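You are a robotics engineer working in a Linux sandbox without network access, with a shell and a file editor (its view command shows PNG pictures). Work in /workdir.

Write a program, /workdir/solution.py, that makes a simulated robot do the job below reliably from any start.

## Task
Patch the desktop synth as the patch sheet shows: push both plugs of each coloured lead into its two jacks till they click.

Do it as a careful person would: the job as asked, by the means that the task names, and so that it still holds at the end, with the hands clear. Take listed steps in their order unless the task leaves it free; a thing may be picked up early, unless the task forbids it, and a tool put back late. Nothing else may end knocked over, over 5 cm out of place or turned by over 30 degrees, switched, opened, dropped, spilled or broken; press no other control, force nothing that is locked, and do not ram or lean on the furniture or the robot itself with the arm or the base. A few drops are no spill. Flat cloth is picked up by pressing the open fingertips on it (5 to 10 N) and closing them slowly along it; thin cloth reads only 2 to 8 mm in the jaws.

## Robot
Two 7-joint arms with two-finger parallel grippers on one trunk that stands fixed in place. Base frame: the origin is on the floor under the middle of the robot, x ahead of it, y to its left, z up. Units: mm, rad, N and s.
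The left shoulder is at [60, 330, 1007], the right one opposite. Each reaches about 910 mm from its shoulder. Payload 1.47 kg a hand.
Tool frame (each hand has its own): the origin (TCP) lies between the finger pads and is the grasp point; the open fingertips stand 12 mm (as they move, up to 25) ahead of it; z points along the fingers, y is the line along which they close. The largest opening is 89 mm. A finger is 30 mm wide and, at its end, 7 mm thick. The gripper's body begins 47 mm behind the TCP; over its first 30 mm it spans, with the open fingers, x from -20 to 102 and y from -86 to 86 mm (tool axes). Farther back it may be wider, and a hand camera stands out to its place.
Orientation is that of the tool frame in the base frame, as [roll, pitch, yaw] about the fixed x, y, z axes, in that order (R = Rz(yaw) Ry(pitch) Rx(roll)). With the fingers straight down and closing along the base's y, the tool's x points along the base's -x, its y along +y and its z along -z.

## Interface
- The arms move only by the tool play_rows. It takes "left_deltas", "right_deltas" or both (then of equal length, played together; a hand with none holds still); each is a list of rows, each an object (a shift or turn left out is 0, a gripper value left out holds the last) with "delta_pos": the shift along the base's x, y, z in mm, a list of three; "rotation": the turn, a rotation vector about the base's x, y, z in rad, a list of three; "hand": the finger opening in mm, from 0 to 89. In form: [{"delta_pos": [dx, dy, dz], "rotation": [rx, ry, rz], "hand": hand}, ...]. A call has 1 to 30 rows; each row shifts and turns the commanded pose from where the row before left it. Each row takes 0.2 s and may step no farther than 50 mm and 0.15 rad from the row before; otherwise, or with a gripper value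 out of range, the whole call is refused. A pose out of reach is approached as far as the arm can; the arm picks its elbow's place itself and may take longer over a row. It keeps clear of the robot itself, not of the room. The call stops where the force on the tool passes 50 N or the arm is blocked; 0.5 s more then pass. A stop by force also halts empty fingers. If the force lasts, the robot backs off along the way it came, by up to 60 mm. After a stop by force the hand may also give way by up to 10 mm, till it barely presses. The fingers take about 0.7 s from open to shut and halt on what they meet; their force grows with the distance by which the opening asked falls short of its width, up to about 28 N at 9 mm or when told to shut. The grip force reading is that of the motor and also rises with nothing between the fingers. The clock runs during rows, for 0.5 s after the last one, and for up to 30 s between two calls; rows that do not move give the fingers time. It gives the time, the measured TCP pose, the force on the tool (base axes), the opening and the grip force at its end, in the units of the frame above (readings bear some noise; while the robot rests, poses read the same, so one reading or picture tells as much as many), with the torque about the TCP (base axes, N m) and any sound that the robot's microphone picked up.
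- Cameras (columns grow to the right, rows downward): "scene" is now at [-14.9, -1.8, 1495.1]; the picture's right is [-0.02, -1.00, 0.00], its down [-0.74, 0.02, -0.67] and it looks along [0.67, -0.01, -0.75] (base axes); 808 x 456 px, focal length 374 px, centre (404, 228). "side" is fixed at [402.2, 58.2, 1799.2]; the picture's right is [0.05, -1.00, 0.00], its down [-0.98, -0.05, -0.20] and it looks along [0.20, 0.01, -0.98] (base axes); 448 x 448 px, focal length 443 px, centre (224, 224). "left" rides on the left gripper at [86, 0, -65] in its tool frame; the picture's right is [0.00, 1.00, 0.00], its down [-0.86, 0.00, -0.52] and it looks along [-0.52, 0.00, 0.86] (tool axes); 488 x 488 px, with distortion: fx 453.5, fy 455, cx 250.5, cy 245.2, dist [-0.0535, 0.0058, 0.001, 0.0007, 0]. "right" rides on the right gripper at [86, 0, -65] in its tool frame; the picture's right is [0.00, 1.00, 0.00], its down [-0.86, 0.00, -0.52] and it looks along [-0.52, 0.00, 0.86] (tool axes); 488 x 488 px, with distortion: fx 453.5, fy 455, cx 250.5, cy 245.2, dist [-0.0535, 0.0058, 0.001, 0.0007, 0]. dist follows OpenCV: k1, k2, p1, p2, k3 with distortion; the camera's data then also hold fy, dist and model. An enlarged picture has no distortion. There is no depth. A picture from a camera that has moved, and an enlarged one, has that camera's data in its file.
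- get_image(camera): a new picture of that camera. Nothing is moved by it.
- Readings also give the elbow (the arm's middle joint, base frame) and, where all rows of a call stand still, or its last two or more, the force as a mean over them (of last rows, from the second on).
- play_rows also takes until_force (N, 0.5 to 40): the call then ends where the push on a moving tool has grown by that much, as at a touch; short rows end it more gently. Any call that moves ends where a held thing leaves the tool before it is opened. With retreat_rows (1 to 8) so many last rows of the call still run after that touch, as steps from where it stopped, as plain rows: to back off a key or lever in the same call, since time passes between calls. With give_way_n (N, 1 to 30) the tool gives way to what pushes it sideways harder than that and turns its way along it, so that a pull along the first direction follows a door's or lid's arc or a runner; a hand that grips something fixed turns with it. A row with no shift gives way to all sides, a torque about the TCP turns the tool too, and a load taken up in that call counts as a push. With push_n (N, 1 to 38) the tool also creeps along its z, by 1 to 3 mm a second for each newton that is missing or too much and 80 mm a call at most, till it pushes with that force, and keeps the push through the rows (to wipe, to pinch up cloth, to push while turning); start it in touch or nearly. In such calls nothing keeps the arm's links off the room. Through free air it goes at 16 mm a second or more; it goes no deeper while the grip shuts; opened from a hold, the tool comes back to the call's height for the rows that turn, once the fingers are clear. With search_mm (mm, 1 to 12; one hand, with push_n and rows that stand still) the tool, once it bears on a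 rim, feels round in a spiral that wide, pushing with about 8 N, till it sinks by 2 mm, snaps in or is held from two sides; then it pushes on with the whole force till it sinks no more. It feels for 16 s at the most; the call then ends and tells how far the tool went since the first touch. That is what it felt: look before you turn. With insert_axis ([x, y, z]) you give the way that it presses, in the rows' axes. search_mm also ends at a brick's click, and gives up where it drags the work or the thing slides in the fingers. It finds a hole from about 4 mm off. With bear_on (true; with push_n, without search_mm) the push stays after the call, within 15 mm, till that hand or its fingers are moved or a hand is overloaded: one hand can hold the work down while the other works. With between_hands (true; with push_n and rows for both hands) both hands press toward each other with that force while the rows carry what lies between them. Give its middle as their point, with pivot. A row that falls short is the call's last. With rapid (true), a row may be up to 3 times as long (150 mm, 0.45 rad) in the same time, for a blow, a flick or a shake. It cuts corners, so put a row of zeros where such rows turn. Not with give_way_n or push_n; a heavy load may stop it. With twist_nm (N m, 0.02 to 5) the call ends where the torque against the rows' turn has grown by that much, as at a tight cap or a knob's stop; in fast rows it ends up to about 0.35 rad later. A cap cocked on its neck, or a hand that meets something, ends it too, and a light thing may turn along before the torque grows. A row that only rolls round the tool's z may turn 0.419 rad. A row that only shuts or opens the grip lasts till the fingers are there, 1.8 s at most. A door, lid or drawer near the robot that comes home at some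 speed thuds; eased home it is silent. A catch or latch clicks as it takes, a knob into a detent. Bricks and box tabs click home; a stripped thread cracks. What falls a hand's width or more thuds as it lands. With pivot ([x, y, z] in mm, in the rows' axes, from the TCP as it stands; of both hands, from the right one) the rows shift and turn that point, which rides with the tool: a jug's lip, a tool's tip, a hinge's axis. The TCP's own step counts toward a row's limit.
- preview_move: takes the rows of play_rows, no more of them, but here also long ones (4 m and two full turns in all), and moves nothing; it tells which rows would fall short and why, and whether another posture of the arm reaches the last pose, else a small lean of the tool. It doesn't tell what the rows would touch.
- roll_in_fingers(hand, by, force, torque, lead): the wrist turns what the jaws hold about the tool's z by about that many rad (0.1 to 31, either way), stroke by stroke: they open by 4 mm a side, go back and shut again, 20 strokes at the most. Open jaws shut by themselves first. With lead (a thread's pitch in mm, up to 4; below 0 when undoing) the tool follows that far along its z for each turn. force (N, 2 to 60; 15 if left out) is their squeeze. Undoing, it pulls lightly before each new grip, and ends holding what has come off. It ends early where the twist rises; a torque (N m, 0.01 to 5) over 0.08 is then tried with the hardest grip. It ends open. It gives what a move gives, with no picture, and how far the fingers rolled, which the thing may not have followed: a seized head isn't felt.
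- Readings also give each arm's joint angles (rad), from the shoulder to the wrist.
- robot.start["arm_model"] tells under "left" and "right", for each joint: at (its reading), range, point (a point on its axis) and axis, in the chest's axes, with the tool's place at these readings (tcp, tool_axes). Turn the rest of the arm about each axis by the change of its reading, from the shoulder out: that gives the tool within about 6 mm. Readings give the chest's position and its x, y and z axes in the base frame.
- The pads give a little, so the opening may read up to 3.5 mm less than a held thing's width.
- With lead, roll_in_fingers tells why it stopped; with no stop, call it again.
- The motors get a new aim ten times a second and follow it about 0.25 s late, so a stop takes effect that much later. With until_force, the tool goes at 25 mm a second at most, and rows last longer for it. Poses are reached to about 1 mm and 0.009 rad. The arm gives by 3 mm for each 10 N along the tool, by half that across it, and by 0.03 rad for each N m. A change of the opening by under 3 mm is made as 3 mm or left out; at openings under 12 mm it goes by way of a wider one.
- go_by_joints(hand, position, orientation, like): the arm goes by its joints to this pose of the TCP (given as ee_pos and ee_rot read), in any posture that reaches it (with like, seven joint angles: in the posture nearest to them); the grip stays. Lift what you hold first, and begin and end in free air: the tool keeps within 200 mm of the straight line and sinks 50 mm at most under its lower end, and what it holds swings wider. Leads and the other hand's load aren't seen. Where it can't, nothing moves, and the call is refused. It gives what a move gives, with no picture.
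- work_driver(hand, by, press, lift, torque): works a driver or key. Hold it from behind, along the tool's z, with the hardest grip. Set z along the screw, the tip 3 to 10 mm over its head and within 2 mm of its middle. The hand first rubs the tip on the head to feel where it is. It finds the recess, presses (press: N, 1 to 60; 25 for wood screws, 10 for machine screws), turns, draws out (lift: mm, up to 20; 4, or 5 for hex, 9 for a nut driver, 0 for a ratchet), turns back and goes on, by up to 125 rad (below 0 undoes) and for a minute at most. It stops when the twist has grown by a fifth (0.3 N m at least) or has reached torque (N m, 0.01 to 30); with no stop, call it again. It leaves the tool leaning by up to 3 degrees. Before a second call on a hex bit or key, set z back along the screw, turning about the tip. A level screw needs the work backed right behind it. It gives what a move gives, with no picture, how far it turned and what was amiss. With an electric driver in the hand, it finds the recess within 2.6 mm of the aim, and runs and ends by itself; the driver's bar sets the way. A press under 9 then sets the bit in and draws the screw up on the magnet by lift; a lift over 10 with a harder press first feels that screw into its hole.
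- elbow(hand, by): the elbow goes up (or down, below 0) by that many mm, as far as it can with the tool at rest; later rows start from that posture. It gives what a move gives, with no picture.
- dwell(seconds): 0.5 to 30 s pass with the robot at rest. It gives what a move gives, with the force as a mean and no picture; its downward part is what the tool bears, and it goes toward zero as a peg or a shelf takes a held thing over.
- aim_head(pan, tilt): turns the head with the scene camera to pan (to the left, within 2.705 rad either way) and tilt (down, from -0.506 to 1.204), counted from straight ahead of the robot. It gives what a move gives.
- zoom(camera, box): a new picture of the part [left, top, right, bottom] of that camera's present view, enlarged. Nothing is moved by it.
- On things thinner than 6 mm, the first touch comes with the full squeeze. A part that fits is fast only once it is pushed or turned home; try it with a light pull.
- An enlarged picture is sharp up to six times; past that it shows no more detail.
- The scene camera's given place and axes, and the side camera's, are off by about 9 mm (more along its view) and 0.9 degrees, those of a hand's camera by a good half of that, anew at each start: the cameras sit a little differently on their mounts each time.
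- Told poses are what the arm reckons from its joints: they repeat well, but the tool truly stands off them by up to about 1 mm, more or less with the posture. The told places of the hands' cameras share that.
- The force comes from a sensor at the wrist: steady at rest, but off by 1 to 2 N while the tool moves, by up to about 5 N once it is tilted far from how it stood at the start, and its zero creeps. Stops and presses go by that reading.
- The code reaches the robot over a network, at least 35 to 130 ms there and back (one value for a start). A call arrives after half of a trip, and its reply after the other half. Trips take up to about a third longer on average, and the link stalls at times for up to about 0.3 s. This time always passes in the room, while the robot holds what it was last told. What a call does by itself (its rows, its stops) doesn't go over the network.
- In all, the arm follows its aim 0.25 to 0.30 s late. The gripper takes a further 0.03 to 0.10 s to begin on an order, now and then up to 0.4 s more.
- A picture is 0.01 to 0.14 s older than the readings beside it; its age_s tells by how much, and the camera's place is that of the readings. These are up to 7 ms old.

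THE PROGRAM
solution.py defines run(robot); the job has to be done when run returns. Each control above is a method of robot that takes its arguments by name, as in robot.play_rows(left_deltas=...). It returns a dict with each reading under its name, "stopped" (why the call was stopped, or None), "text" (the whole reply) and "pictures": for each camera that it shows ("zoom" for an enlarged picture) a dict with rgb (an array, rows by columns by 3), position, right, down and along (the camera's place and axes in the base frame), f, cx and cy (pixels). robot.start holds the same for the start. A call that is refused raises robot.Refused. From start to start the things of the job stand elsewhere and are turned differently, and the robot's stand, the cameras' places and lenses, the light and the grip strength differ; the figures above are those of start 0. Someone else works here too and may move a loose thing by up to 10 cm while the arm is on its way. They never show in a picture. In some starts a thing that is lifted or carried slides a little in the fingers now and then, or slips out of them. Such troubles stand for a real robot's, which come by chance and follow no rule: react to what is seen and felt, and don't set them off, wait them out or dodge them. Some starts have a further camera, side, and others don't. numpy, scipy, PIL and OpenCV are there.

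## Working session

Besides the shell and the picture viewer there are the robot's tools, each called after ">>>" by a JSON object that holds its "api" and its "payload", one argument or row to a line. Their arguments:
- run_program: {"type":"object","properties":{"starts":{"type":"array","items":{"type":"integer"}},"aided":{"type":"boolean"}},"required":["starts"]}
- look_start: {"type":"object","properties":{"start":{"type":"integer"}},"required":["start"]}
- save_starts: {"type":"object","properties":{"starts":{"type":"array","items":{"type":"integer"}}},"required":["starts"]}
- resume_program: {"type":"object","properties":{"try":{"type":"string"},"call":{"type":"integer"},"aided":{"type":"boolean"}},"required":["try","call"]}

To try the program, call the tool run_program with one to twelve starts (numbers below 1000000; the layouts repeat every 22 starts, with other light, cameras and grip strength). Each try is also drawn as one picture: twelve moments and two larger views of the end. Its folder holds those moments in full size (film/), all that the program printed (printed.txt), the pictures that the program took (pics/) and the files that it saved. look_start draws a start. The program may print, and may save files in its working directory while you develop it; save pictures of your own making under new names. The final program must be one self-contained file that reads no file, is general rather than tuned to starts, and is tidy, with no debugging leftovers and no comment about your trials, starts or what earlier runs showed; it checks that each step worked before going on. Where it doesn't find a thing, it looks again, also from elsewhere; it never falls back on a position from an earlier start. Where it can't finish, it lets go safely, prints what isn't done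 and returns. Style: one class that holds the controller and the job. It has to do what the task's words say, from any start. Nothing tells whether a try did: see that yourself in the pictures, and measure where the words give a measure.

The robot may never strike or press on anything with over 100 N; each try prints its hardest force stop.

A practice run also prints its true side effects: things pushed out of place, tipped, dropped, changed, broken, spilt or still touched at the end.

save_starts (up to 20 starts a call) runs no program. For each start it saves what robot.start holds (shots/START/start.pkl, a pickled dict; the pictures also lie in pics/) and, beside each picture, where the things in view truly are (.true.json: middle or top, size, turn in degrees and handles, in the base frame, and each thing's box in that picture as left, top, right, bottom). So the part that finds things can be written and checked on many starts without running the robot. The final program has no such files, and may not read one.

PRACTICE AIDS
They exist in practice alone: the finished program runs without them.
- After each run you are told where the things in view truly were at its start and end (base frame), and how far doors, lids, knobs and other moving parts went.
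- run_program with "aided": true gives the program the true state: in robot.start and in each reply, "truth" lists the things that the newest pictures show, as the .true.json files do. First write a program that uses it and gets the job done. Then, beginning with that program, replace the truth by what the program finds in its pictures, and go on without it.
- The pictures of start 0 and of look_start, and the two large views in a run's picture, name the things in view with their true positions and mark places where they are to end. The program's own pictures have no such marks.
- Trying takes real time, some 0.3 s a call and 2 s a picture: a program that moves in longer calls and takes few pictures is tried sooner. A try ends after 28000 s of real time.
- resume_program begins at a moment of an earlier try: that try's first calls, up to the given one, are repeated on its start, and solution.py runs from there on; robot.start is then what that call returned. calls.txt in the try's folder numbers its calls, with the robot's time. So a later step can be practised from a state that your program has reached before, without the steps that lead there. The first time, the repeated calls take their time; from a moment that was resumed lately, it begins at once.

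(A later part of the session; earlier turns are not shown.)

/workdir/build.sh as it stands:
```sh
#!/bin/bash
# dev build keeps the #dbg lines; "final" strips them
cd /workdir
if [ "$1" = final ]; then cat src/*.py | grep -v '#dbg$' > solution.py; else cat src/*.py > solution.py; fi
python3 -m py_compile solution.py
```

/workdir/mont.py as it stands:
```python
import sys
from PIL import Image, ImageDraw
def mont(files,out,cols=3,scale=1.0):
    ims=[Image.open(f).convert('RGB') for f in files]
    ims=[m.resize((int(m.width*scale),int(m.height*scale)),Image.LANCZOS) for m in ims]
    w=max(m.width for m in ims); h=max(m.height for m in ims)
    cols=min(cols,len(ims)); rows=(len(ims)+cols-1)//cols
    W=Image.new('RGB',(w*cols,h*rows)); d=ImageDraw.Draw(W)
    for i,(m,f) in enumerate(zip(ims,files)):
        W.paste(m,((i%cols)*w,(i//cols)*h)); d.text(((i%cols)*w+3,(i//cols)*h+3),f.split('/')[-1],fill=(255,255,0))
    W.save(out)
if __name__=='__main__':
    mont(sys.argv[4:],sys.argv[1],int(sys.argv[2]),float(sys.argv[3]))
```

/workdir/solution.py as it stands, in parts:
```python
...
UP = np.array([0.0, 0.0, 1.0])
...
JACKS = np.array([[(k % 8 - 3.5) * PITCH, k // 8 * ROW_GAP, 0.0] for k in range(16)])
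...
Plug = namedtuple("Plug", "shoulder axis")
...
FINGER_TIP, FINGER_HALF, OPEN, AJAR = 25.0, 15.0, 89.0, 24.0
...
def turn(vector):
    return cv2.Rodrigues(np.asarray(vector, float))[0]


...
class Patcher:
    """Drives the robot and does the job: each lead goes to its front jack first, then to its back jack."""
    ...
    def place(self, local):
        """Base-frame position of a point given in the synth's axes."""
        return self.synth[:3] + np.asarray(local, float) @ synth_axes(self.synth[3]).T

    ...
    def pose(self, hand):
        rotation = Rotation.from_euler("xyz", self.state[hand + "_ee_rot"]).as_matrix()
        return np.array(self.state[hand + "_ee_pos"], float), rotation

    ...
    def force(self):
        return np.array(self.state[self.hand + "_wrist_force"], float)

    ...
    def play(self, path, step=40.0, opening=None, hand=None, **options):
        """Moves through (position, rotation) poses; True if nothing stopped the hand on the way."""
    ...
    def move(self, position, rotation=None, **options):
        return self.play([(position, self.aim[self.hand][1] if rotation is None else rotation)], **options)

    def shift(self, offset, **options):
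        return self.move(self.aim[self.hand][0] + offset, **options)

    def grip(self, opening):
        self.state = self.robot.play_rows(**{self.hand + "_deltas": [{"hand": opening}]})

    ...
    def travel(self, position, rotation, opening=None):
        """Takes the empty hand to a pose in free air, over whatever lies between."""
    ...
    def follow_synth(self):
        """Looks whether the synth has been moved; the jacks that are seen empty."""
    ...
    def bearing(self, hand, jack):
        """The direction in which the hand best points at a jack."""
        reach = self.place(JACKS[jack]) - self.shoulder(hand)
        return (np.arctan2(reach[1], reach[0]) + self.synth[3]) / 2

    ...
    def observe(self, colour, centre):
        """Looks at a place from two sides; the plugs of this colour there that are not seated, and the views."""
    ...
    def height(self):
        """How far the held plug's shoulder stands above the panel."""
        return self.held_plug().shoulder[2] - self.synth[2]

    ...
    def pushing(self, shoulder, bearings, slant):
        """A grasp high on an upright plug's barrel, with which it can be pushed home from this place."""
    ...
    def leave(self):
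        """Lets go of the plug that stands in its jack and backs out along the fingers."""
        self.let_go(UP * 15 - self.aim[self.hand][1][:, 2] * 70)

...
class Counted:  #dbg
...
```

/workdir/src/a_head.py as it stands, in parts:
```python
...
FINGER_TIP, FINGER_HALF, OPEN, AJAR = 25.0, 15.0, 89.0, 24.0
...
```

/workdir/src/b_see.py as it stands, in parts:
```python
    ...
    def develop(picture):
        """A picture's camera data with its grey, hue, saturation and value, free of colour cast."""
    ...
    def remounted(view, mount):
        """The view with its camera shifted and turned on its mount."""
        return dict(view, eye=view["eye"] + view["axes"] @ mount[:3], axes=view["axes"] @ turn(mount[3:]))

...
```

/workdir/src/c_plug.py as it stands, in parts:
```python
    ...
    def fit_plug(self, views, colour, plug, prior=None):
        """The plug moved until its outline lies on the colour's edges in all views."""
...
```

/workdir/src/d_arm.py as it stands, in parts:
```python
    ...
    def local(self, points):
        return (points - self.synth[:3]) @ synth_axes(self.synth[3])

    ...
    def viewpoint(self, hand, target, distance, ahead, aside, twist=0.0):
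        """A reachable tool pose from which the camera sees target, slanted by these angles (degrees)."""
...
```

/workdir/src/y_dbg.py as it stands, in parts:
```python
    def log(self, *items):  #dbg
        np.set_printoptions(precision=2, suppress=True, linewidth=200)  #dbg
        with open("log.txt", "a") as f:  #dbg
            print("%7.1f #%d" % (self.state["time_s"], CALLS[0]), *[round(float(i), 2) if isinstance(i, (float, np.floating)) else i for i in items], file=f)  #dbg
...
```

View /workdir/v/a.png

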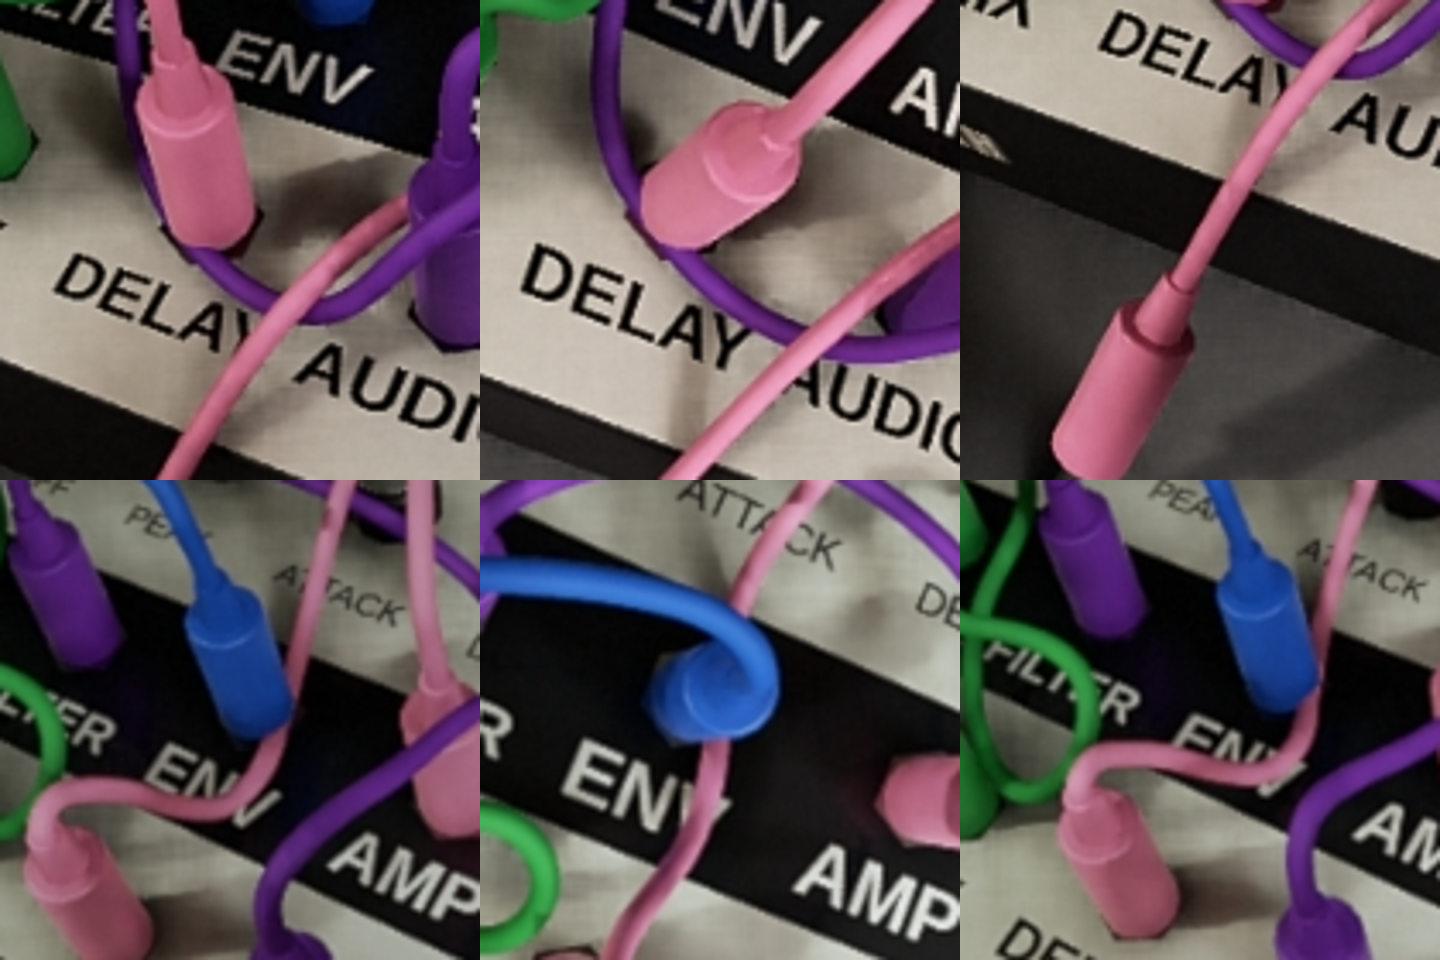

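```bash
cd /workdir && ls runs/013_start2/pics | grep png | sort -V | awk -F_ '$1>200 && $1<260' | tr '\n' ' '; echo;  grep "====\|hover" runs/013_start2/log.txt | cut -c1-60 | tr '\n' ';'; echo; grep "====\|hover" runs/013_start14/log.txt | cut -c1-60 | head -24| tr '\n' ';'; echo; ls runs/013_start14/pics | grep png | sort -V | awk -F_ '$1>230 && $1<420' | tr '\n' ' '; echo; ls runs/013_start2/pics | grep png | sort -V | awk -F_ '$1>540 && $1<640' | tr '\n' ' '
```

```text
219_right.png 221_right.png 223_right.png 226_right.png 234_right.png 
   30.1 #23 ====  yellow 1;   77.3 #54 hover [1, 8, 9, 10] [ 0.12 -0.78  0.  ];   95.5 #72 ====  yellow 10;  133.2 #87 hover [11, 12] [-0.35 -0.02  0.  ];  150.8 #104 ====  green 5;  186.8 #123 hover [5, 7, 11, 12, 14, 15] [0.02 0.41 0.  ];  207.8 #143 ====  green 12;  242.0 #160 hover [11, 13, 14] [0.49 0.16 0.  ];  267.1 #185 ====  purple 7;  299.1 #203 hover [7, 13, 14] [ 0.31 -1.11  0.  ];  340.3 #246 ====  purple 7;  371.9 #272 ====  purple 13;  401.4 #287 hover [14, 15] [0.53 0.07 0.  ];  428.7 #315 ====  blue 3;  462.8 #334 hover [9, 14] [0.   0.31 0.  ];  477.5 #348 ====  blue 14;  511.3 #363 hover [15] [-0.29  0.21  0.  ];  539.7 #392 ====  red 2;  572.8 #410 hover [0, 2, 11] [0.01 0.93 0.  ];  589.7 #424 ====  red 8;  624.3 #440 hover [9] [-0.19 -0.21  0.  ];  639.2 #454 ====  pink 6;  670.1 #474 ====  pink 6;  712.2 #499 hover [6, 11] [0.19 0.43 0.  ];  727.1 #513 ====  pink 15;  758.3 #529 hover [] [0. 0. 0.];  800.8 #572 ====  orange 0;  837.4 #597 ====  orange 0;  858.7 #610 ====  orange 0;  939.0 #661 ====  orange 0;  965.5 #679 ====  orange 0; 1001.4 #697 hover [0, 9] [-0.37 -0.03  0.  ];
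   30.8 #23 ====  purple 7;   78.2 #52 hover [5, 12, 13] [ 0.56 -0.37  0.  ];  108.2 #84 ====  purple 7;  136.7 #104 ====  purple 13;  171.2 #121 hover [3, 12, 14] [-0.04  0.29  0.  ];  188.0 #135 ====  yellow 1;  220.7 #154 hover [10] [ 0.22 -0.29  0.  ];  239.7 #173 ====  yellow 10;  276.9 #189 hover [9, 10, 11, 12] [-0.74 -0.    0.  ];  298.9 #210 ====  green 5;  318.0 #223 ====  green 5;  353.4 #240 hover [5, 11, 12, 15] [-1.51  0.29  0.  ];  372.0 #258 ====  green 12;  405.8 #274 hover [11] [-0.19 -0.05  0.  ];  427.2 #294 ====  red 2;  464.2 #315 hover [11] [ 0.11 -0.77  0.  ];  488.9 #336 ====  red 8;  524.0 #353 hover [9] [-0.37 -0.03  0.  ];  552.5 #381 ====  pink 6;  602.2 #406 hover [11] [-0.04  0.21  0.  ];  626.4 #428 ====  pink 15;  658.9 #444 hover [14] [-0.05  0.13  0.  ];  689.1 #473 ====  blue 3;  736.8 #501 ====  blue 3;
246_left.png 249_left.png 251_left.png 254_left.png 255_scene.png 256_zoom.png 259_left.png 261_left.png 263_left.png 267_left.png 274_left.png 298_right.png 300_right.png 302_right.png 305_right.png 311_right.png 336_right.png 338_right.png 340_right.png 347_right.png 354_right.png 381_left.png 383_left.png 386_left.png 389_left.png 394_left.png 
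546_right.png 564_right.png 566_right.png 568_right.png 571_right.png 577_right.png 626_left.png 628_left.png 630_left.png 635_right.png 638_right.png 
```

```bash
cd /workdir && ls runs/013_start2/pics | grep png | sort -V | awk -F_ '$1>230 && $1<300' | tr '\n' ' '; P=runs/013_start2/pics; python3 mont.py v/a.png 3 1.0 $P/234_right.png $(ls $P/*_right.png | sort -V | awk -F'[/_]' '$5>270 && $5<292' | tail -2) $P/568_right.png $P/577_right.png $P/626_left.png
```

```text
234_right.png 279_scene.png 280_zoom.png 283_right.png 285_right.png 287_right.png 
```

View /workdir/v/a.png

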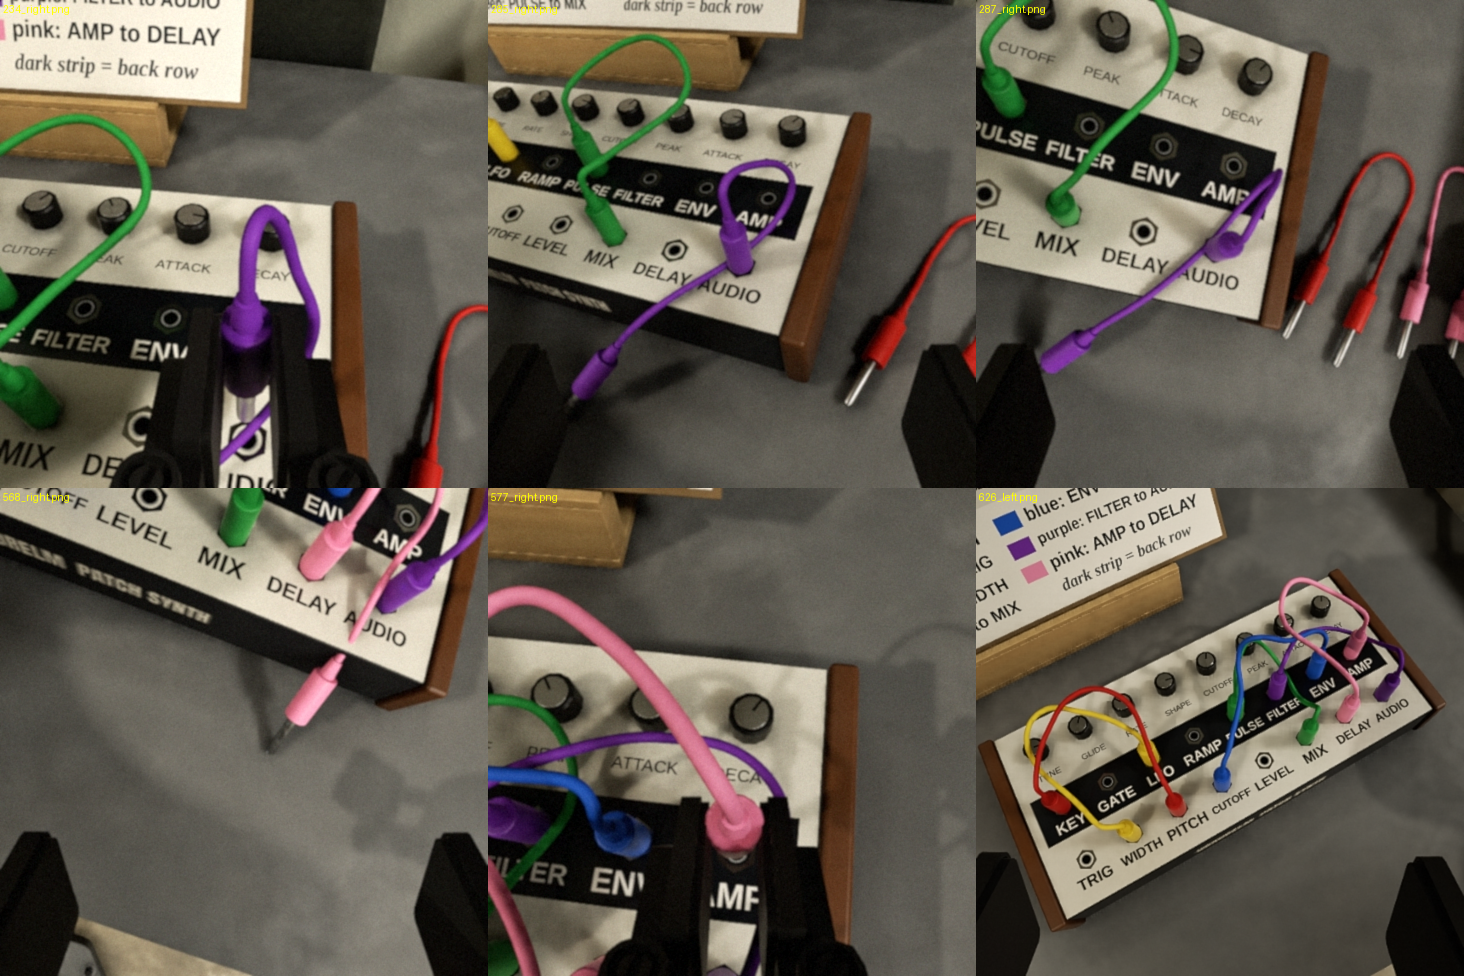

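```bash
cd /workdir && P=runs/013_start3/pics; Q=runs/013_start14/pics; ls $Q | grep png | sort -V | awk -F_ '$1>540 && $1<602' | tr '\n' ' '; python3 mont.py v/a.png 3 1.0 $P/658_right.png $P/660_right.png $P/672_right.png $(ls $Q/*_left.png | sort -V | awk -F'[/_]' '$5>580 && $5<602' | sed -n '1p;3p') $Q/601_left.png
```

```text
552_left.png 554_left.png 556_left.png 559_left.png 566_left.png 588_left.png 590_left.png 592_left.png 595_left.png 601_left.png 
```

View /workdir/v/a.png

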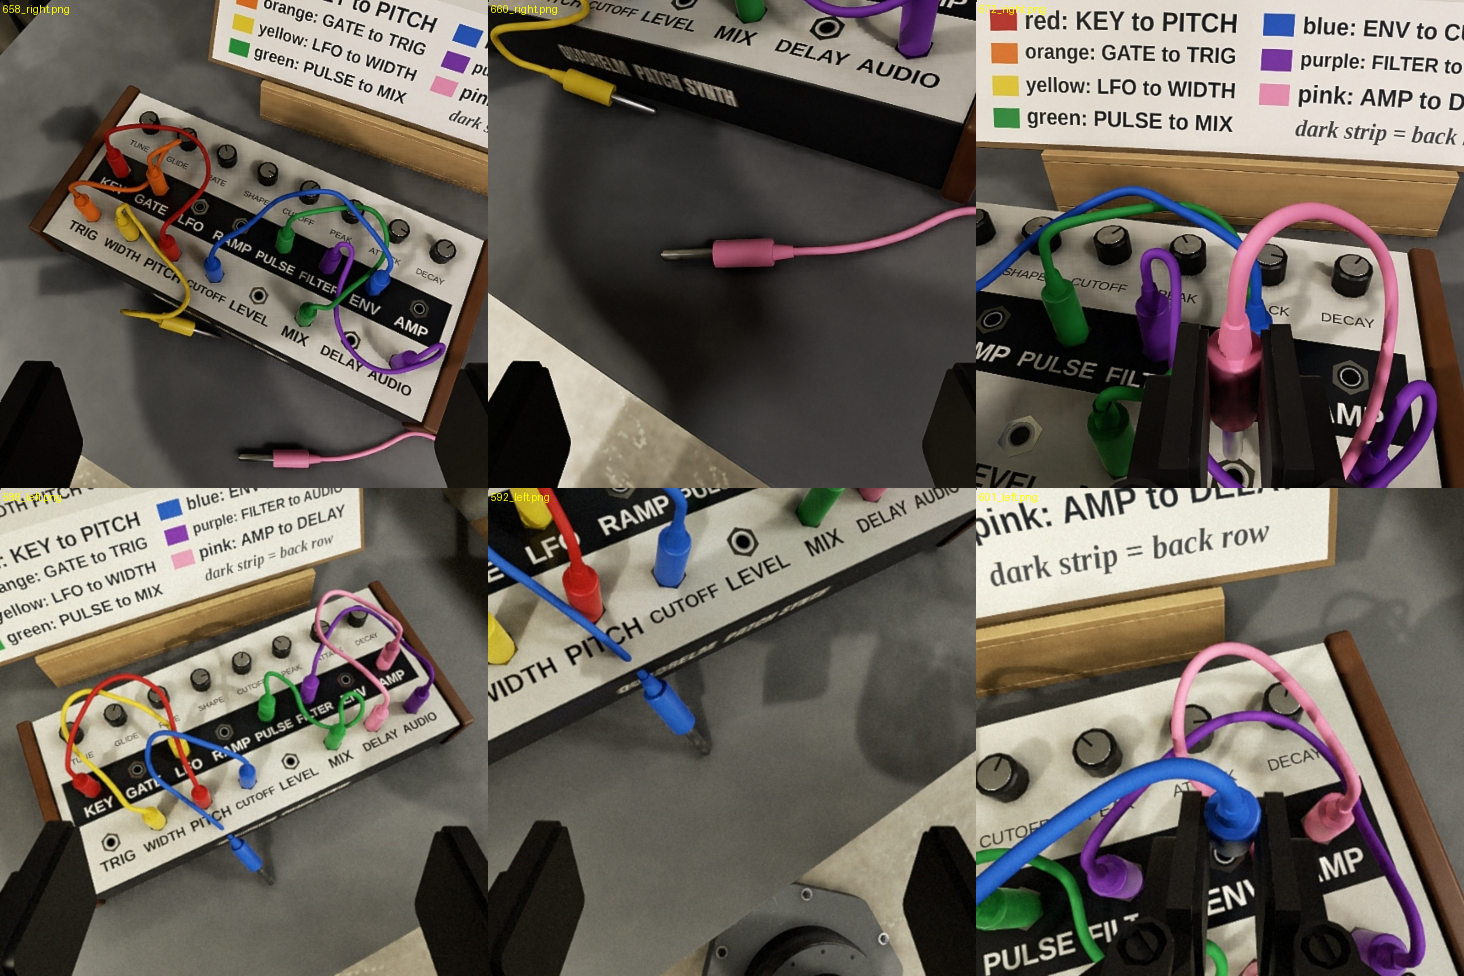

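```bash
cd /workdir && head -c 1500 exp.py; echo; grep -n " 99[0-9]\.\| 100[0-5]\." runs/013_start3/calls.txt | cut -c1-140 | head -20; grep " jacks \| follow " runs/013_start3/log.txt | sed 's/  */ /g' | cut -c1-150 | awk '/jacks/ && (NR==6||NR>8) || /follow/' | head -40; sed -n 265,268p <(cat src/c_plug.py src/d_arm.py)
```

```text
def run(robot):
    b=B(robot); h='left'; b.arms=getarms(robot)
    D=frame([0,0,-1],[1,0,0])
    gj(b,'left',[380,480,1100],frame([0,0,-1],[1,0.4,0])); gj(b,'right',[380,-480,1100],frame([0,0,-1],[1,-0.4,0]))
    robot.get_image(camera='scene'); zoom_at(robot,'scene',[680,0,760],230)
    gj(b,'right',[480,-300,1000],frame([0.45,0.8,-0.4],[0,0,1]))
    t=[x for x in robot.start['truth']] if 'truth' in robot.start else None
    c=np.array([721.,286,737]); e=np.array([756.,288,737]); 
    if t:
        L=[x for x in t if x['name']=='blue patch lead'][0]; print(L); e=np.array(L['corners'][0]); 
    a=unit(c-e); sh=c+a*5
    R=frame([0,0,-1],-a); tcp=sh-a*21+UP*19.5
    gj(b,h,tcp+UP*130+[-30,0,0],R); robot.get_image(camera=h)
    b.go(h,tcp+UP*130+[-30,90,0],R,hand=26); robot.get_image(camera=h)
    b.go(h,tcp+UP*60,R); robot.get_image(camera=h)
    b.go(h,tcp+UP*12,R); robot.get_image(camera=h)
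    b.go(h,tcp-UP*8,R,step=3,until_force=3); brief(b,h,'touch %s'%tcp)
    b.go(h,b.pose(h)[0]+UP*1.0,R); b.grip(h,0); brief(b,h,'grip')
    robot.get_image(camera=h)
    p,R=b.pose(h); sh_t=R.T@(sh-p); sh_t[1]=0; print('shoulder in tool',sh_t)
    b.go(h,p+UP*230+[-60,0,0],R,step=25); robot.get_image(camera=h); print(b.last['left_joint angles'])
    J=jack(3,0); R2=frame([1,-0.2,0],UP)
    b.go(h,np.array([540,240,980])-R2@sh_t,R2,step=25); brief(b,h); print(b.last['left_joint angles'])
    robot.get_image(camera='right'); robot.get_image(camera=h)
    b.go(h,np.array([540,180,900])-R2@
667:667 991.0 s play_rows
668:668 992.9 s play_rows
669:669 993.0 s get_image
670:670 993.1 s zoom
671:671 997.8 s go_by_joints
672:672 999.5 s play_rows
673:673 999.6 s get_image
674:674 1001.8 s go_by_joints
675:675 1001.9 s get_image
676:676 1005.0 s go_by_joints
677:677 1005.1 s get_image
 26.6 #20 jacks 6 [668.22 13.42 789.33 0.03] [-2.2 4.36 2.52 -0.01 -0. 0. ] 0.14
 37.4 #29 jacks 6 [669.75 15.7 789.46 0.03] [-0.43 -4.45 2.74 -0. -0.01 -0. ] 0.07
 41.8 #32 jacks 10 [669.61 15.58 789.03 0.03] [-0.51 -4.23 3.16 -0. -0.01 -0. ] 0.06
 43.2 #34 jacks 14 [669.65 15.97 789.59 0.04] [-1.02 -4.64 2.87 -0. -0.01 -0. ] 0.08
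 46.5 #36 jacks 10 [669.48 15.17 788.92 0.04] [-0.78 -3.57 3.08 -0. -0.01 -0. ] 0.15
 49.3 #38 follow 0.87 0.87 [0, 1, 2, 3, 4, 5, 6, 7, 12, 13, 14, 15] [ 0.27 0.46 0. -0.05]
 98.0 #71 follow 0.86 0.86 [0, 1, 2, 3, 4, 5, 6, 12, 13, 15] [ 0.06 0.04 0. -0.07]
 150.6 #101 follow 0.88 0.88 [0, 1, 2, 3, 4, 5, 6, 9, 10, 11, 12, 15] [0.11 0.11 0. 0.02]
 206.7 #134 follow 0.85 0.85 [0, 1, 2, 3, 4, 6, 12, 14, 15] [-0.05 0.3 0. -0. ]
 268.2 #176 follow 0.84 0.84 [0, 1, 2, 3, 4, 6, 14, 15] [ 0.13 0.31 0. -0.01]
 319.8 #210 follow 0.86 0.86 [0, 1, 3, 4, 6, 9, 10, 11, 15] [0.39 0.17 0. 0. ]
 333.4 #222 follow 0.86 0.86 [0, 1, 3, 4, 6, 9, 10, 11, 15] [ 0.2 -0.03 0. -0.01]
 389.5 #257 follow 0.86 0.86 [0, 1, 3, 4, 6, 9, 11, 15] [ 0.35 0.29 0. -0.03]
 443.0 #296 follow 0.85 0.85 [0, 1, 4, 6, 9, 11, 15] [ 0.18 0.02 0. -0.02]
 515.7 #344 follow 0.81 0.81 [0, 1, 4, 6, 15] [ 0.16 0.33 0. -0.02]
 574.1 #384 follow 0.82 0.82 [0, 4, 6, 9, 15] [0.6 0.26 0. 0.06]
 631.4 #426 follow 0.82 0.82 [0, 4, 6, 15] [0.08 0.15 0. 0.01]
 653.4 #441 follow 0.82 0.82 [0, 4, 6, 15] [0.43 0.26 0. 0.03]
 675.7 #456 follow 0.82 0.82 [0, 4, 6, 15] [ 0.3 0.06 0. -0. ]
 703.9 #474 follow 0.82 0.82 [0, 4, 6, 15] [0.22 0.05 0. 0. ]
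 749.0 #494 follow 0.84 0.84 [0, 4, 6, 9, 11, 15] [0.19 0.37 0. 0.01]
 812.1 #537 follow 0.83 0.83 [4, 6, 11, 15] [ 0.39 0.15 0. -0.04]
 876.0 #582 follow 0.79 0.79 [4, 6, 15] [ 0.11 -0.01 0. -0.08]
 922.6 #608 follow 0.78 0.78 [4, 6, 15] [ 0.17 0.29 0. -0.1 ]
 999.5 #673 follow 0.76 0.76 [4, 15] [ 0.21 0.22 0. -0.04]
 1035.0 #703 follow 0.76 0.76 [4, 15] [ 0.18 0.29 0. -0.1 ]
 1069.7 #732 follow 0.76 0.76 [4, 15] [ 0.03 0.44 0. -0.05]
        (position, rotation), rows = self.aim[hand], []
        for goal, turned in path:
            shift, spin = goal - position, turn_between(rotation, turned)
            count = int(max(1, np.ceil(np.linalg.norm(shift) / step), np.ceil(np.linalg.norm(spin) / 0.12)))
```

```bash
cd /workdir && cat > mkexp.py <<'EOF'
"""mkexp.py EXPFILE : solution.py = dev build + experiment (which defines run); arm model embedded as MODEL"""
import sys,pickle,subprocess,json
import numpy as np
subprocess.run(['./build.sh'])
st=pickle.load(open('shots/0/start.pkl','rb'))
def plain(o):
    if isinstance(o,dict): return {k:plain(v) for k,v in o.items()}
    if isinstance(o,(list,tuple,np.ndarray)): return [plain(v) for v in o]
    return float(o) if isinstance(o,(np.floating,np.integer)) else o
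n=sys.argv[2] if len(sys.argv)>2 else '0'
st=pickle.load(open(f'shots/{n}/start.pkl','rb'))
open('solution.py','a').write('\nMODEL=%r\nPAN=%r\n'%(plain(st['arm_model']),plain(st['head pan, tilt']))+open(sys.argv[1]).read())
subprocess.run(['python3','-m','py_compile','solution.py'])
EOF
cat > e1.py <<'EOF'
def run(robot):
    robot = Counted(robot)
    robot.start = dict(robot.start, arm_model=MODEL); robot.start.setdefault("head pan, tilt", PAN)
    p = Patcher(robot); p.hand = "right"; jack = 6
    p.synth = np.array([669.48, 15.17, 788.92, 0.035]); p.synth_by_hand = {"right": p.synth}
    p.mounts["right"] = np.array([-0.78, -3.57, 3.08, -0.002, -0.008, 0])
    p.seated = set(range(16)) - {4, 11, 6, 15, 10}
    p.follow_synth()
    plugs, views = p.observe("pink", p.place(JACKS[jack]))
    plug = min(plugs, key=lambda q: np.linalg.norm(q.shoulder - p.place(JACKS[jack])))
    grasp = p.pushing(Plug(plug.shoulder, -UP).shoulder, p.bearing("right", jack) + np.radians([0, -20, 20]), 60)
    p.travel(grasp.position - grasp.rotation[:, 2] * 60, grasp.rotation, opening=AJAR)
    p.move(grasp.position, grasp.rotation, step=8)
    rest = p.force(); p.grip(0); p.held = grasp.held
    def show(t):
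        print(t, round(p.height(), 2), (p.force() - rest).round(1), p.state["right_ft_torque"], p.heard)
    show("start")
    for level in (12, 18, 24):
        for _ in range(12):
            load = p.force() - rest
            if load[2] > level: break
            p.shift(np.append(np.clip(load[:2] * 0.3, -2, 2), -2.5))
        show("level")
        for a in (0.25, -0.5, 0.5, -0.25):
            pos, rot = p.aim[p.hand]; sh = pos + rot @ p.held.shoulder
            path = [(sh - turn(UP * a * t) @ rot @ p.held.shoulder, turn(UP * a * t) @ rot) for t in np.linspace(0, 1, 5)[1:]]
            p.play(path); show("twist")
            if "snap" in p.heard: break
        else: continue
        break
    p.move(*p.pose(p.hand), step=6); p.leave()
    p.observe("pink", p.place(JACKS[jack]))
EOF
python3 mkexp.py e1.py 3; ls shots | tr '\n' ' '
```

```text
0 1 10 11 12 13 14 15 16 17 18 19 2 20 21 3 4 5 6 7 8 9 
```

>>> {"api": "resume_program", "payload": {
  "try": "013_start3",
  "call": 668
}}

```text
start 3: the program ran to its end; ended at 1060 s after 40 calls; force stops 0; side effects: none; picture: runs/014_start3/film.png
truly, at the start (base frame, mm): red patch lead middle [716.0, -234.0, 733.0]; red patch plug middle [628.0, -213.0, 737.0], turned -69.0 degrees; red patch plug middle [628.0, -256.0, 737.0], turned -63.0 degrees; orange patch lead middle [750.0, 321.0, 735.0]; orange patch plug middle [679.0, 377.0, 737.0], turned 64.0 degrees; orange patch plug middle [661.0, 337.0, 737.0], turned 83.0 degrees; yellow patch lead middle [577.0, -244.0, 733.0]; yellow patch plug middle [593.0, -153.0, 737.0], turned -162.0 degrees; yellow patch plug middle [550.0, -161.0, 737.0], turned -113.0 degrees; green patch lead middle [517.0, 302.0, 733.0]; green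 patch plug middle [536.0, 213.0, 737.0], turned 42.0 degrees; green patch plug middle [575.0, 233.0, 737.0], turned -169.0 degrees; blue patch lead middle [738.0, 272.0, 736.0]; blue patch plug middle [650.0, 293.0, 737.0], turned 90.0 degrees; blue patch plug middle [650.0, 249.0, 737.0], turned 91.0 degrees; purple patch lead middle [539.0, -11.0, 733.0]
truly, at the end (base frame, mm): red patch lead middle [721.0, 107.0, 829.0]; red patch plug middle [714.0, 163.0, 793.0], turned 153.0 degrees; red patch plug middle [667.0, 77.0, 793.0], turned -165.0 degrees; orange patch lead middle [710.0, 130.0, 822.0]; orange patch plug middle [664.0, 161.0, 793.0], turned 7.0 degrees; orange patch plug middle [716.0, 121.0, 797.0], turned 22.0 degrees; yellow patch lead middle [635.0, 85.0, 797.0]; yellow patch plug middle [665.0, 119.0, 794.0], turned -169.0 degrees; yellow patch plug middle [622.0, 43.0, 745.0], turned 15.0 degrees; green patch lead middle [727.0, -52.0, 829.0]; green patch plug middle [720.0, -5.0, 793.0], turned 159.0 degrees; green patch plug middle [671.0, -49.0, 793.0], turned 161.0 degrees; blue patch lead middle [725.0, -16.0, 838.0]; blue patch plug middle [668.0, 35.0, 793.0], turned 159.0 degrees; blue patch plug middle [722.0, -89.0, 795.0], turned -179.0 degrees; purple patch lead middle [683.0, -96.0, 819.0]
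start 1.09 [-0.1 -0.1  0. ] [-0.04, -0.27, -0.21] 
level 1.2 [-3.5 -1.1 15.7] [-0.07, -0.24, -0.21] 
twist 0.82 [-2.4 -1.1 14.2] [0.0, -0.25, -0.35] 
twist 0.48 [-3.2 -1.6 16.2] [-0.16, -0.31, 0.01] 
twist 0.55 [-2.7 -0.8 12.7] [0.1, -0.38, -0.37] 
twist 0.37 [-2.6 -1.4 14.1] [-0.14, -0.36, -0.14] 
level 0.39 [-1.6 -2.2 19.4] [-0.05, -0.35, -0.12] 
twist -0.01 [-0.7 -0.1 18.2] [0.09, -0.39, -0.35] 
twist -0.33 [-0.4 -0.8 20.1] [-0.08, -0.41, 0.04] 
twist -0.19 [-1.4 -0.1 18.8] [0.12, -0.34, -0.37] 
twist -0.21 [-0.7 -0.8 18.8] [-0.04, -0.49, -0.14] 
level -0.27 [-2.2 -1.5 25.4] [-0.04, -0.38, -0.18] 
twist -0.5 [-2.  -1.3 24.7] [0.13, -0.41, -0.39] 
twist -0.74 [-0.6 -0.7 25. ] [-0.09, -0.62, 0.05] 
twist -0.8 [-1.8 -0.9 23.1] [0.2, -0.45, -0.35] 
twist -1.07 [-1.9 -1.8 23.7] [-0.03, -0.45, -0.11]
```

```bash
cd /workdir && cat runs/014_start3/log.txt | grep found | sed 's/array//g; s/  */ /g' | cut -c1-250; tail -3 runs/013_start3/printed.txt | cut -c1-300; ls runs/014_start3/pics | grep png | sort -V | tail -6; grep -A75 "==== *orange 9" runs/013_start3/log.txt | grep "press\|pushing\|peck\|grip\|NOTE" | sed 's/array//g; s/  */ /g' | cut -c1-150 | head -30; python3 mont.py v/a.png 2 1.4 $(ls runs/014_start3/pics/*_right.png | sort -V | tail -2)
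```

```text
 1011.0 #7 found pink [(1.0, ([ 96. , -84.4, -38.6]), ([-0.71, 0.29, -0.64])), (0.93, ([105.5, -0.2, 1.9]), ([-0.01, 0.01, -1. ]))]
 1059.8 #40 found pink [(1.0, ([ 91.1, -79.7, -38.4]), ([-0.68, 0.32, -0.66])), (0.97, ([105.6, 0.3, 1. ]), ([ 0., 0., -1.]))]
Not plugged in: yellow (back row), pink (front row), pink (back row)
726_right.png
728_right.png
730_right.png
762_right.png
764_right.png
 827.5 #547 grip 13.9 [-3.78 0. 32.45] -42.13 18.0
 842.3 #551 peck 0.0 0.0 24.32 [1. 0.1 2.3]
 843.2 #552 press 22.92 [1.4 0.3 3.2] 13.9 
 844.1 #553 press 21.52 [1. 0.1 3.4] 13.9 
 844.9 #554 press 19.82 [1. 0.1 3.6] 13.9 
 846.7 #556 press 19.56 [-0.2 1.1 6.1] 13.9 
 847.5 #557 press 18.8 [-1.7 1. 8.5] 13.9 
 848.4 #558 press 17.1 [-1.1 1.5 9.4] 13.9 
 849.2 #559 press 14.78 [-2.3 1. 10. ] 13.9 
 850.1 #560 press 14.58 [-3.5 1.7 13.3] 13.9 
 851.0 #561 press 12.12 [-1. -0.5 13.1] 13.6 
 851.8 #562 press 11.64 [-3. 1. 14.2] 13.6 
 852.7 #563 press 9.14 [-0.8 0. 14. ] 13.6 
 853.8 #564 pushing 42.13 6
 857.8 #568 press 8.22 [-1.4 1.5 2.8] 13.6 
 858.7 #569 press 8.16 [-2.9 1.9 6.7] 13.6 
 859.5 #570 press 7.92 [-2.8 1.3 9.1] 13.6 
 860.4 #571 press 4.54 [-0.9 1.2 9.4] 13.6 
 861.3 #572 press 1.66 [-0.9 0.7 9.7] 13.6 
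 862.1 #573 press -0.28 [0.7 0.7 9.6] 13.6 
 863.0 #574 NOTE l 1 {} off [ 1.64 -2.36 9.56] F [0.4, -0.7, 10.2] q [ 0.61 0.68 -0.46 1.86 -0.98 -0.17 1.24] ['heard: snap']
 863.0 #574 press -1.91 [ 0.3 -0.1 10.7] 13.6 heard: snap
```

View /workdir/v/a.png

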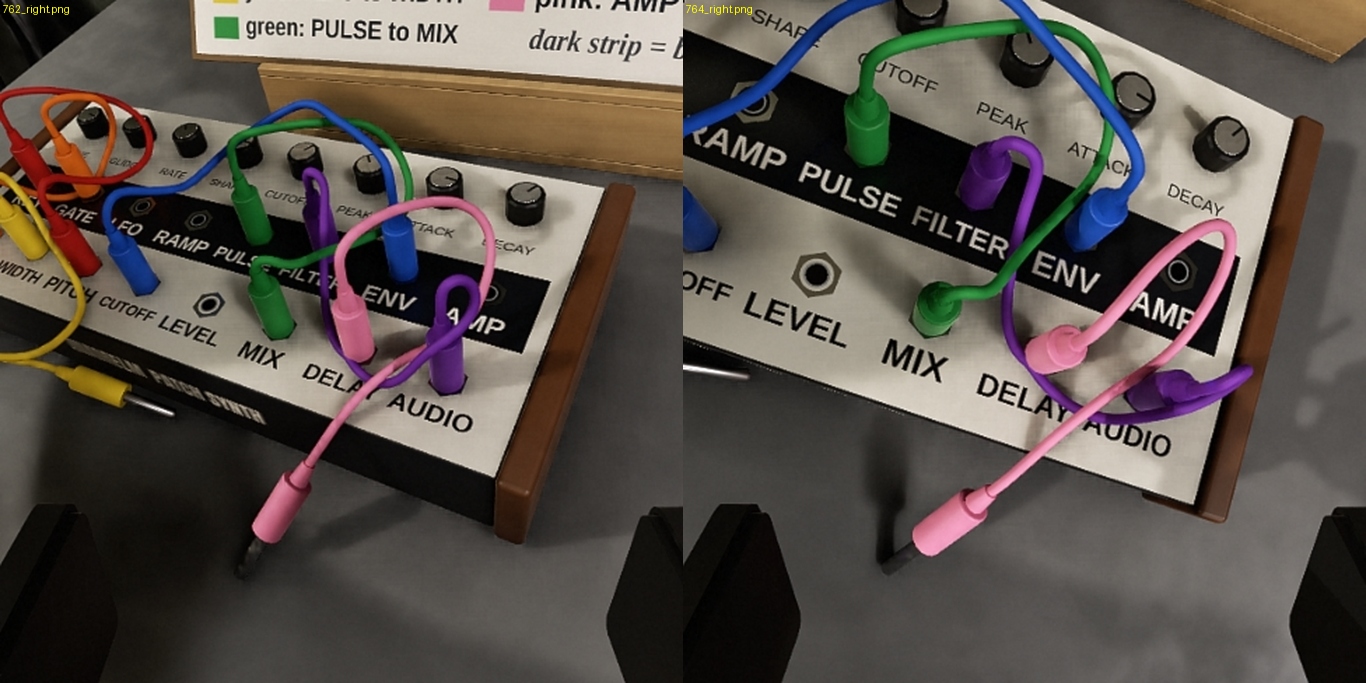

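```bash
cd /workdir && cat > e2.py <<'EOF'
def run(robot):
    robot = Counted(robot)
    robot.start = dict(robot.start, arm_model=MODEL); robot.start.setdefault("head pan, tilt", PAN)
    p = Patcher(robot); p.hand = "right"; jack = 6
    p.synth = np.array([669.48, 15.17, 788.92, 0.035]); p.synth_by_hand = {"right": p.synth}
    p.mounts["right"] = np.array([-0.78, -3.57, 3.08, -0.002, -0.008, 0])
    p.seated = set(range(16)) - {4, 11, 6, 15, 10}
    for u in (-105, 105):
        views = []
        for ahead, aside in ((42, 0), (35, 25), (35, -25)):
            pose = p.viewpoint("right", p.place([u, 30, 15]), 200, ahead, aside)
            if pose is None: continue
            p.travel(*pose, opening=OPEN)
            r = robot.get_image(camera="right")
            views.append(p.remounted(p.develop(r["pictures"]["right"]), p.mounts["right"]))
        for t in r.get("truth", []):
            if "plug" in t["name"]: print({k: v for k, v in t.items() if k != "box"})
        for colour, jacks in dict(red=(2,8), orange=(0,9), yellow=(1,), green=(5,12), blue=(3,14), purple=(7,13), pink=(6,)).items():
            for j in jacks:
                if abs(JACKS[j][0] - u) < 70:
                    s, plug = p.fit_plug(views, colour, Plug(p.place(JACKS[j]), -UP))
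                    print(colour, j, round(s, 2), (p.local(plug.shoulder) - JACKS[j]).round(1))
EOF
python3 mkexp.py e2.py 3
```

```text
(no output)
```

>>> {"api": "resume_program", "payload": {
  "try": "013_start3",
  "call": 668,
  "aided": true
}}

```text
start 3: the program ran to its end; ended at 1032 s after 21 calls; force stops 0; side effects: none; picture: runs/015_start3/film.png
truly, at the start (base frame, mm): red patch lead middle [716.0, -234.0, 733.0]; red patch plug middle [628.0, -213.0, 737.0], turned -69.0 degrees; red patch plug middle [628.0, -256.0, 737.0], turned -63.0 degrees; orange patch lead middle [750.0, 321.0, 735.0]; orange patch plug middle [679.0, 377.0, 737.0], turned 64.0 degrees; orange patch plug middle [661.0, 337.0, 737.0], turned 83.0 degrees; yellow patch lead middle [577.0, -244.0, 733.0]; yellow patch plug middle [593.0, -153.0, 737.0], turned -162.0 degrees; yellow patch plug middle [550.0, -161.0, 737.0], turned -113.0 degrees; green patch lead middle [517.0, 302.0, 733.0]; green patch plug middle [536.0, 213.0, 737.0], turned 42.0 degrees; green patch plug middle [575.0, 233.0, 737.0], turned -169.0 degrees; blue patch lead middle [738.0, 272.0, 736.0]; blue patch plug middle [650.0, 293.0, 737.0], turned 90.0 degrees; blue patch plug middle [650.0, 249.0, 737.0], turned 91.0 degrees; purple patch lead middle [539.0, -11.0, 733.0]
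truly, at the end (base frame, mm): red patch lead middle [721.0, 107.0, 829.0]; red patch plug middle [714.0, 163.0, 793.0], turned 153.0 degrees; red patch plug middle [667.0, 77.0, 793.0], turned -165.0 degrees; orange patch lead middle [710.0, 130.0, 822.0]; orange patch plug middle [664.0, 161.0, 793.0], turned 7.0 degrees; orange patch plug middle [716.0, 121.0, 797.0], turned 22.0 degrees; yellow patch lead middle [635.0, 85.0, 797.0]; yellow patch plug middle [665.0, 119.0, 794.0], turned -168.0 degrees; yellow patch plug middle [622.0, 43.0, 745.0], turned 15.0 degrees; green patch lead middle [726.0, -52.0, 828.0]; green patch plug middle [720.0, -5.0, 793.0], turned 159.0 degrees; green patch plug middle [671.0, -49.0, 793.0], turned 162.0 degrees; blue patch lead middle [725.0, -16.0, 838.0]; blue patch plug middle [668.0, 35.0, 793.0], turned 159.0 degrees; blue patch plug middle [722.0, -89.0, 795.0], turned -179.0 degrees; purple patch lead middle [684.0, -97.0, 819.0]
lt': 0, 'foot_top_z': [759.0, 829.0]}
{'name': 'yellow patch plug', 'centre': [622.0, 43.0, 745.0], 'size': [14.0, 14.0, 70.0], 'yaw': 15.0, 'tilt': 68, 'foot_top_z': [725.0, 766.0]}
{'name': 'green patch plug', 'centre': [720.0, -5.0, 793.0], 'size': [14.0, 14.0, 70.0], 'yaw': 159.0, 'tilt': 0, 'foot_top_z': [758.0, 828.0]}
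{'name': 'green patch plug', 'centre': [671.0, -49.0, 793.0], 'size': [14.0, 14.0, 70.0], 'yaw': 162.0, 'tilt': 0, 'foot_top_z': [758.0, 828.0]}
{'name': 'blue patch plug', 'centre': [668.0, 35.0, 793.0], 'size': [14.0, 14.0, 70.0], 'yaw': 159.0, 'tilt': 0, 'foot_top_z': [758.0, 828.0]}
{'name': 'blue patch plug', 'centre': [722.0, -89.0, 795.0], 'size': [14.0, 14.0, 70.0], 'yaw': -179.0, 'tilt': 0, 'foot_top_z': [760.0, 830.0]}
red 2 0.8 [ 0.1  0.2 -1.2]
red 8 0.76 [-0.3  1.  -1.3]
orange 0 0.95 [ 0.1  0.5 -0.9]
orange 9 0.86 [0.  1.3 2.1]
yellow 1 1.0 [ 0.2  0.  -0.7]
{'name': 'red patch plug', 'centre': [714.0, 163.0, 793.0], 'size': [14.0, 14.0, 70.0], 'yaw': 153.0, 'tilt': 0, 'foot_top_z': [758.0, 828.0]}
{'name': 'red patch plug', 'centre': [667.0, 77.0, 793.0], 'size': [14.0, 14.0, 70.0], 'yaw': -165.0, 'tilt': 0, 'foot_top_z': [758.0, 828.0]}
{'name': 'orange patch plug', 'centre': [664.0, 161.0, 793.0], 'size': [14.0, 14.0, 70.0], 'yaw': 7.0, 'tilt': 0, 'foot_top_z': [758.0, 828.0]}
{'name': 'orange patch plug', 'centre': [716.0, 121.0, 797.0], 'size': [14.0, 14.0, 70.0], 'yaw': 22.0, 'tilt': 0, 'foot_top_z': [762.0, 832.0]}
{'name': 'yellow patch plug', 'centre': [665.0, 119.0, 794.0], 'size': [14.0, 14.0, 70.0], 'yaw': -168.0, 'tilt': 0, 'foot_top_z': [759.0, 829.0]}
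{'name': 'yellow patch plug', 'centre': [622.0, 43.0, 745.0], 'size': [14.0, 14.0, 70.0], 'yaw': 15.0, 'tilt': 68, 'foot_top_z': [725.0, 766.0]}
{'name': 'green patch plug', 'centre': [720.0, -5.0, 793.0], 'size': [14.0, 14.0, 70.0], 'yaw': 159.0, 'tilt': 0, 'foot_top_z': [758.0, 828.0]}
{'name': 'green patch plug', 'centre': [671.0, -49.0, 793.0], 'size': [14.0, 14.0, 70.0], 'yaw': 162.0, 'tilt': 0, 'foot_top_z': [758.0, 828.0]}
{'name': 'blue patch plug', 'centre': [668.0, 35.0, 793.0], 'size': [14.0, 14.0, 70.0], 'yaw': 159.0, 'tilt': 0, 'foot_top_z': [758.0, 828.0]}
{'name': 'blue patch plug', 'centre': [722.0, -89.0, 795.0], 'size': [14.0, 14.0, 70.0], 'yaw': -179.0, 'tilt': 0, 'foot_top_z': [760.0, 830.0]}
green 5 0.92 [-0.  -0.2 -0.7]
blue 14 0.72 [ 0.2 -0.3  0.6]
purple 7 0.88 [ 0.2 -0.4  0.2]
purple 13 0.87 [ 0.3 -0.4 -0.2]
pink 6 0.95 [ 0.4 -0.   1.8]
```

```bash
cd /workdir && python3 - <<'EOF'
import re,glob
for d in sorted(glob.glob('runs/013_start*')):
    out=[];hist=[];n=''
    for l in open(d+'/log.txt'):
        if '====' in l: n=''.join(l.split()[3:5]); n=n[:2]+re.sub('[a-z]','',n); hist=[]
        elif ' pushing ' in l: n+='r'
        elif ' press ' in l:
            v=re.sub(r'[\[\]]',' ',l.split(' press ')[1]).split(); hist.append((float(v[0]),float(v[3])))
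            if 'snap' in l: out.append(n+':'+'>'.join('%.1f(%.0f)'%h for h in hist[-2:]))
    print(d[-7:],' '.join(out))
EOF
```

```text
_start0 gr5:0.8(8)>-1.8(8) gr12r:2.2(14)>-0.9(14) ye1:2.8(14)>-0.1(15) ye10r:3.0(14)>-0.4(15) pu7:0.3(10)>-1.4(10) pu13r:1.6(14)>-0.7(15) pi6:2.8(17)>-0.7(16) pi15r:4.6(10)>1.4(10) re2r:1.8(9)>-0.6(9) re8r:2.0(12)>-0.2(13) bl3r:1.4(10)>-1.2(10) bl14r:1.2(14)>-0.6(16) or0:3.7(8)>0.8(9) or9r:1.9(20)>-0.7(22)
_start1 gr5:7.1(22)>-2.4(15) gr12r:1.7(14)>-0.2(16) pu7:1.1(13)>-1.0(15) pu13r:1.4(12)>-1.5(12) ye1:1.6(11)>-0.7(11) ye10r:2.2(23)>0.4(25) or0:2.2(11)>-0.5(12) or9r:3.6(16)>1.0(16) re2r:2.0(13)>-1.2(13) re8:0.8(23)>-1.7(24) bl3:3.8(14)>-0.1(14) bl14r:2.2(14)>0.2(16) pi6:2.4(9)>-1.0(9) pi15r:2.6(18)>-0.0(17)
start14 pu7r:-0.1(16)>-2.1(17) pu13:4.1(12)>0.4(10) ye1:-1.2(12)>-2.4(12) ye10r:-0.2(9)>-1.6(10) gr5:-0.3(18)>-2.7(17) gr12:-0.4(27)>-1.0(29) re2r:0.7(12)>-1.4(13) re8r:1.4(13)>-2.1(13) pi6:0.9(14)>-0.9(16) pi15r:1.7(21)>-2.1(19) bl3:-0.5(9)>-1.5(9)
_start2 ye1:-0.9(15)>-3.0(16) ye10:2.6(22)>-0.6(21) gr5:1.9(12)>-1.6(13) gr12r:2.1(15)>1.3(16) pu7r:-0.4(34)>-4.7(33) pu13r:3.0(15)>0.5(16) bl3:2.4(10)>-1.4(10) bl14r:0.9(14)>-0.3(15) re2:4.4(12)>1.5(11) re8:2.5(9)>-0.1(8) pi6:3.1(9)>-0.2(9) pi15r:0.8(38)>-4.8(33)
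_start3 pu7:-0.0(13)>-1.1(15) pu13:1.9(9)>-1.1(9) gr5:0.4(11)>-2.3(11) gr12r:1.0(17)>-0.4(18) re2:0.4(14)>-1.2(15) re8:-0.3(9)>-1.8(10) bl3:1.4(14)>-1.5(16) bl14r:1.0(14)>-1.5(14) ye1:0.3(14)>-1.3(15) or0r:0.2(15)>-2.3(17) or9r:-0.3(10)>-1.9(11)
_start9 ye1r:-1.7(11)>-2.8(13) ye10r:0.4(16)>-1.2(17) pu7:2.7(8)>0.3(10) pu13:2.9(10)>-0.9(11) pi6:3.0(10)>0.1(11) pi15r:0.3(16)>-1.3(18) bl14r:3.9(7)>1.0(8) re2:3.7(10)>0.9(11) re8r:0.2(15)>-2.3(16)
```

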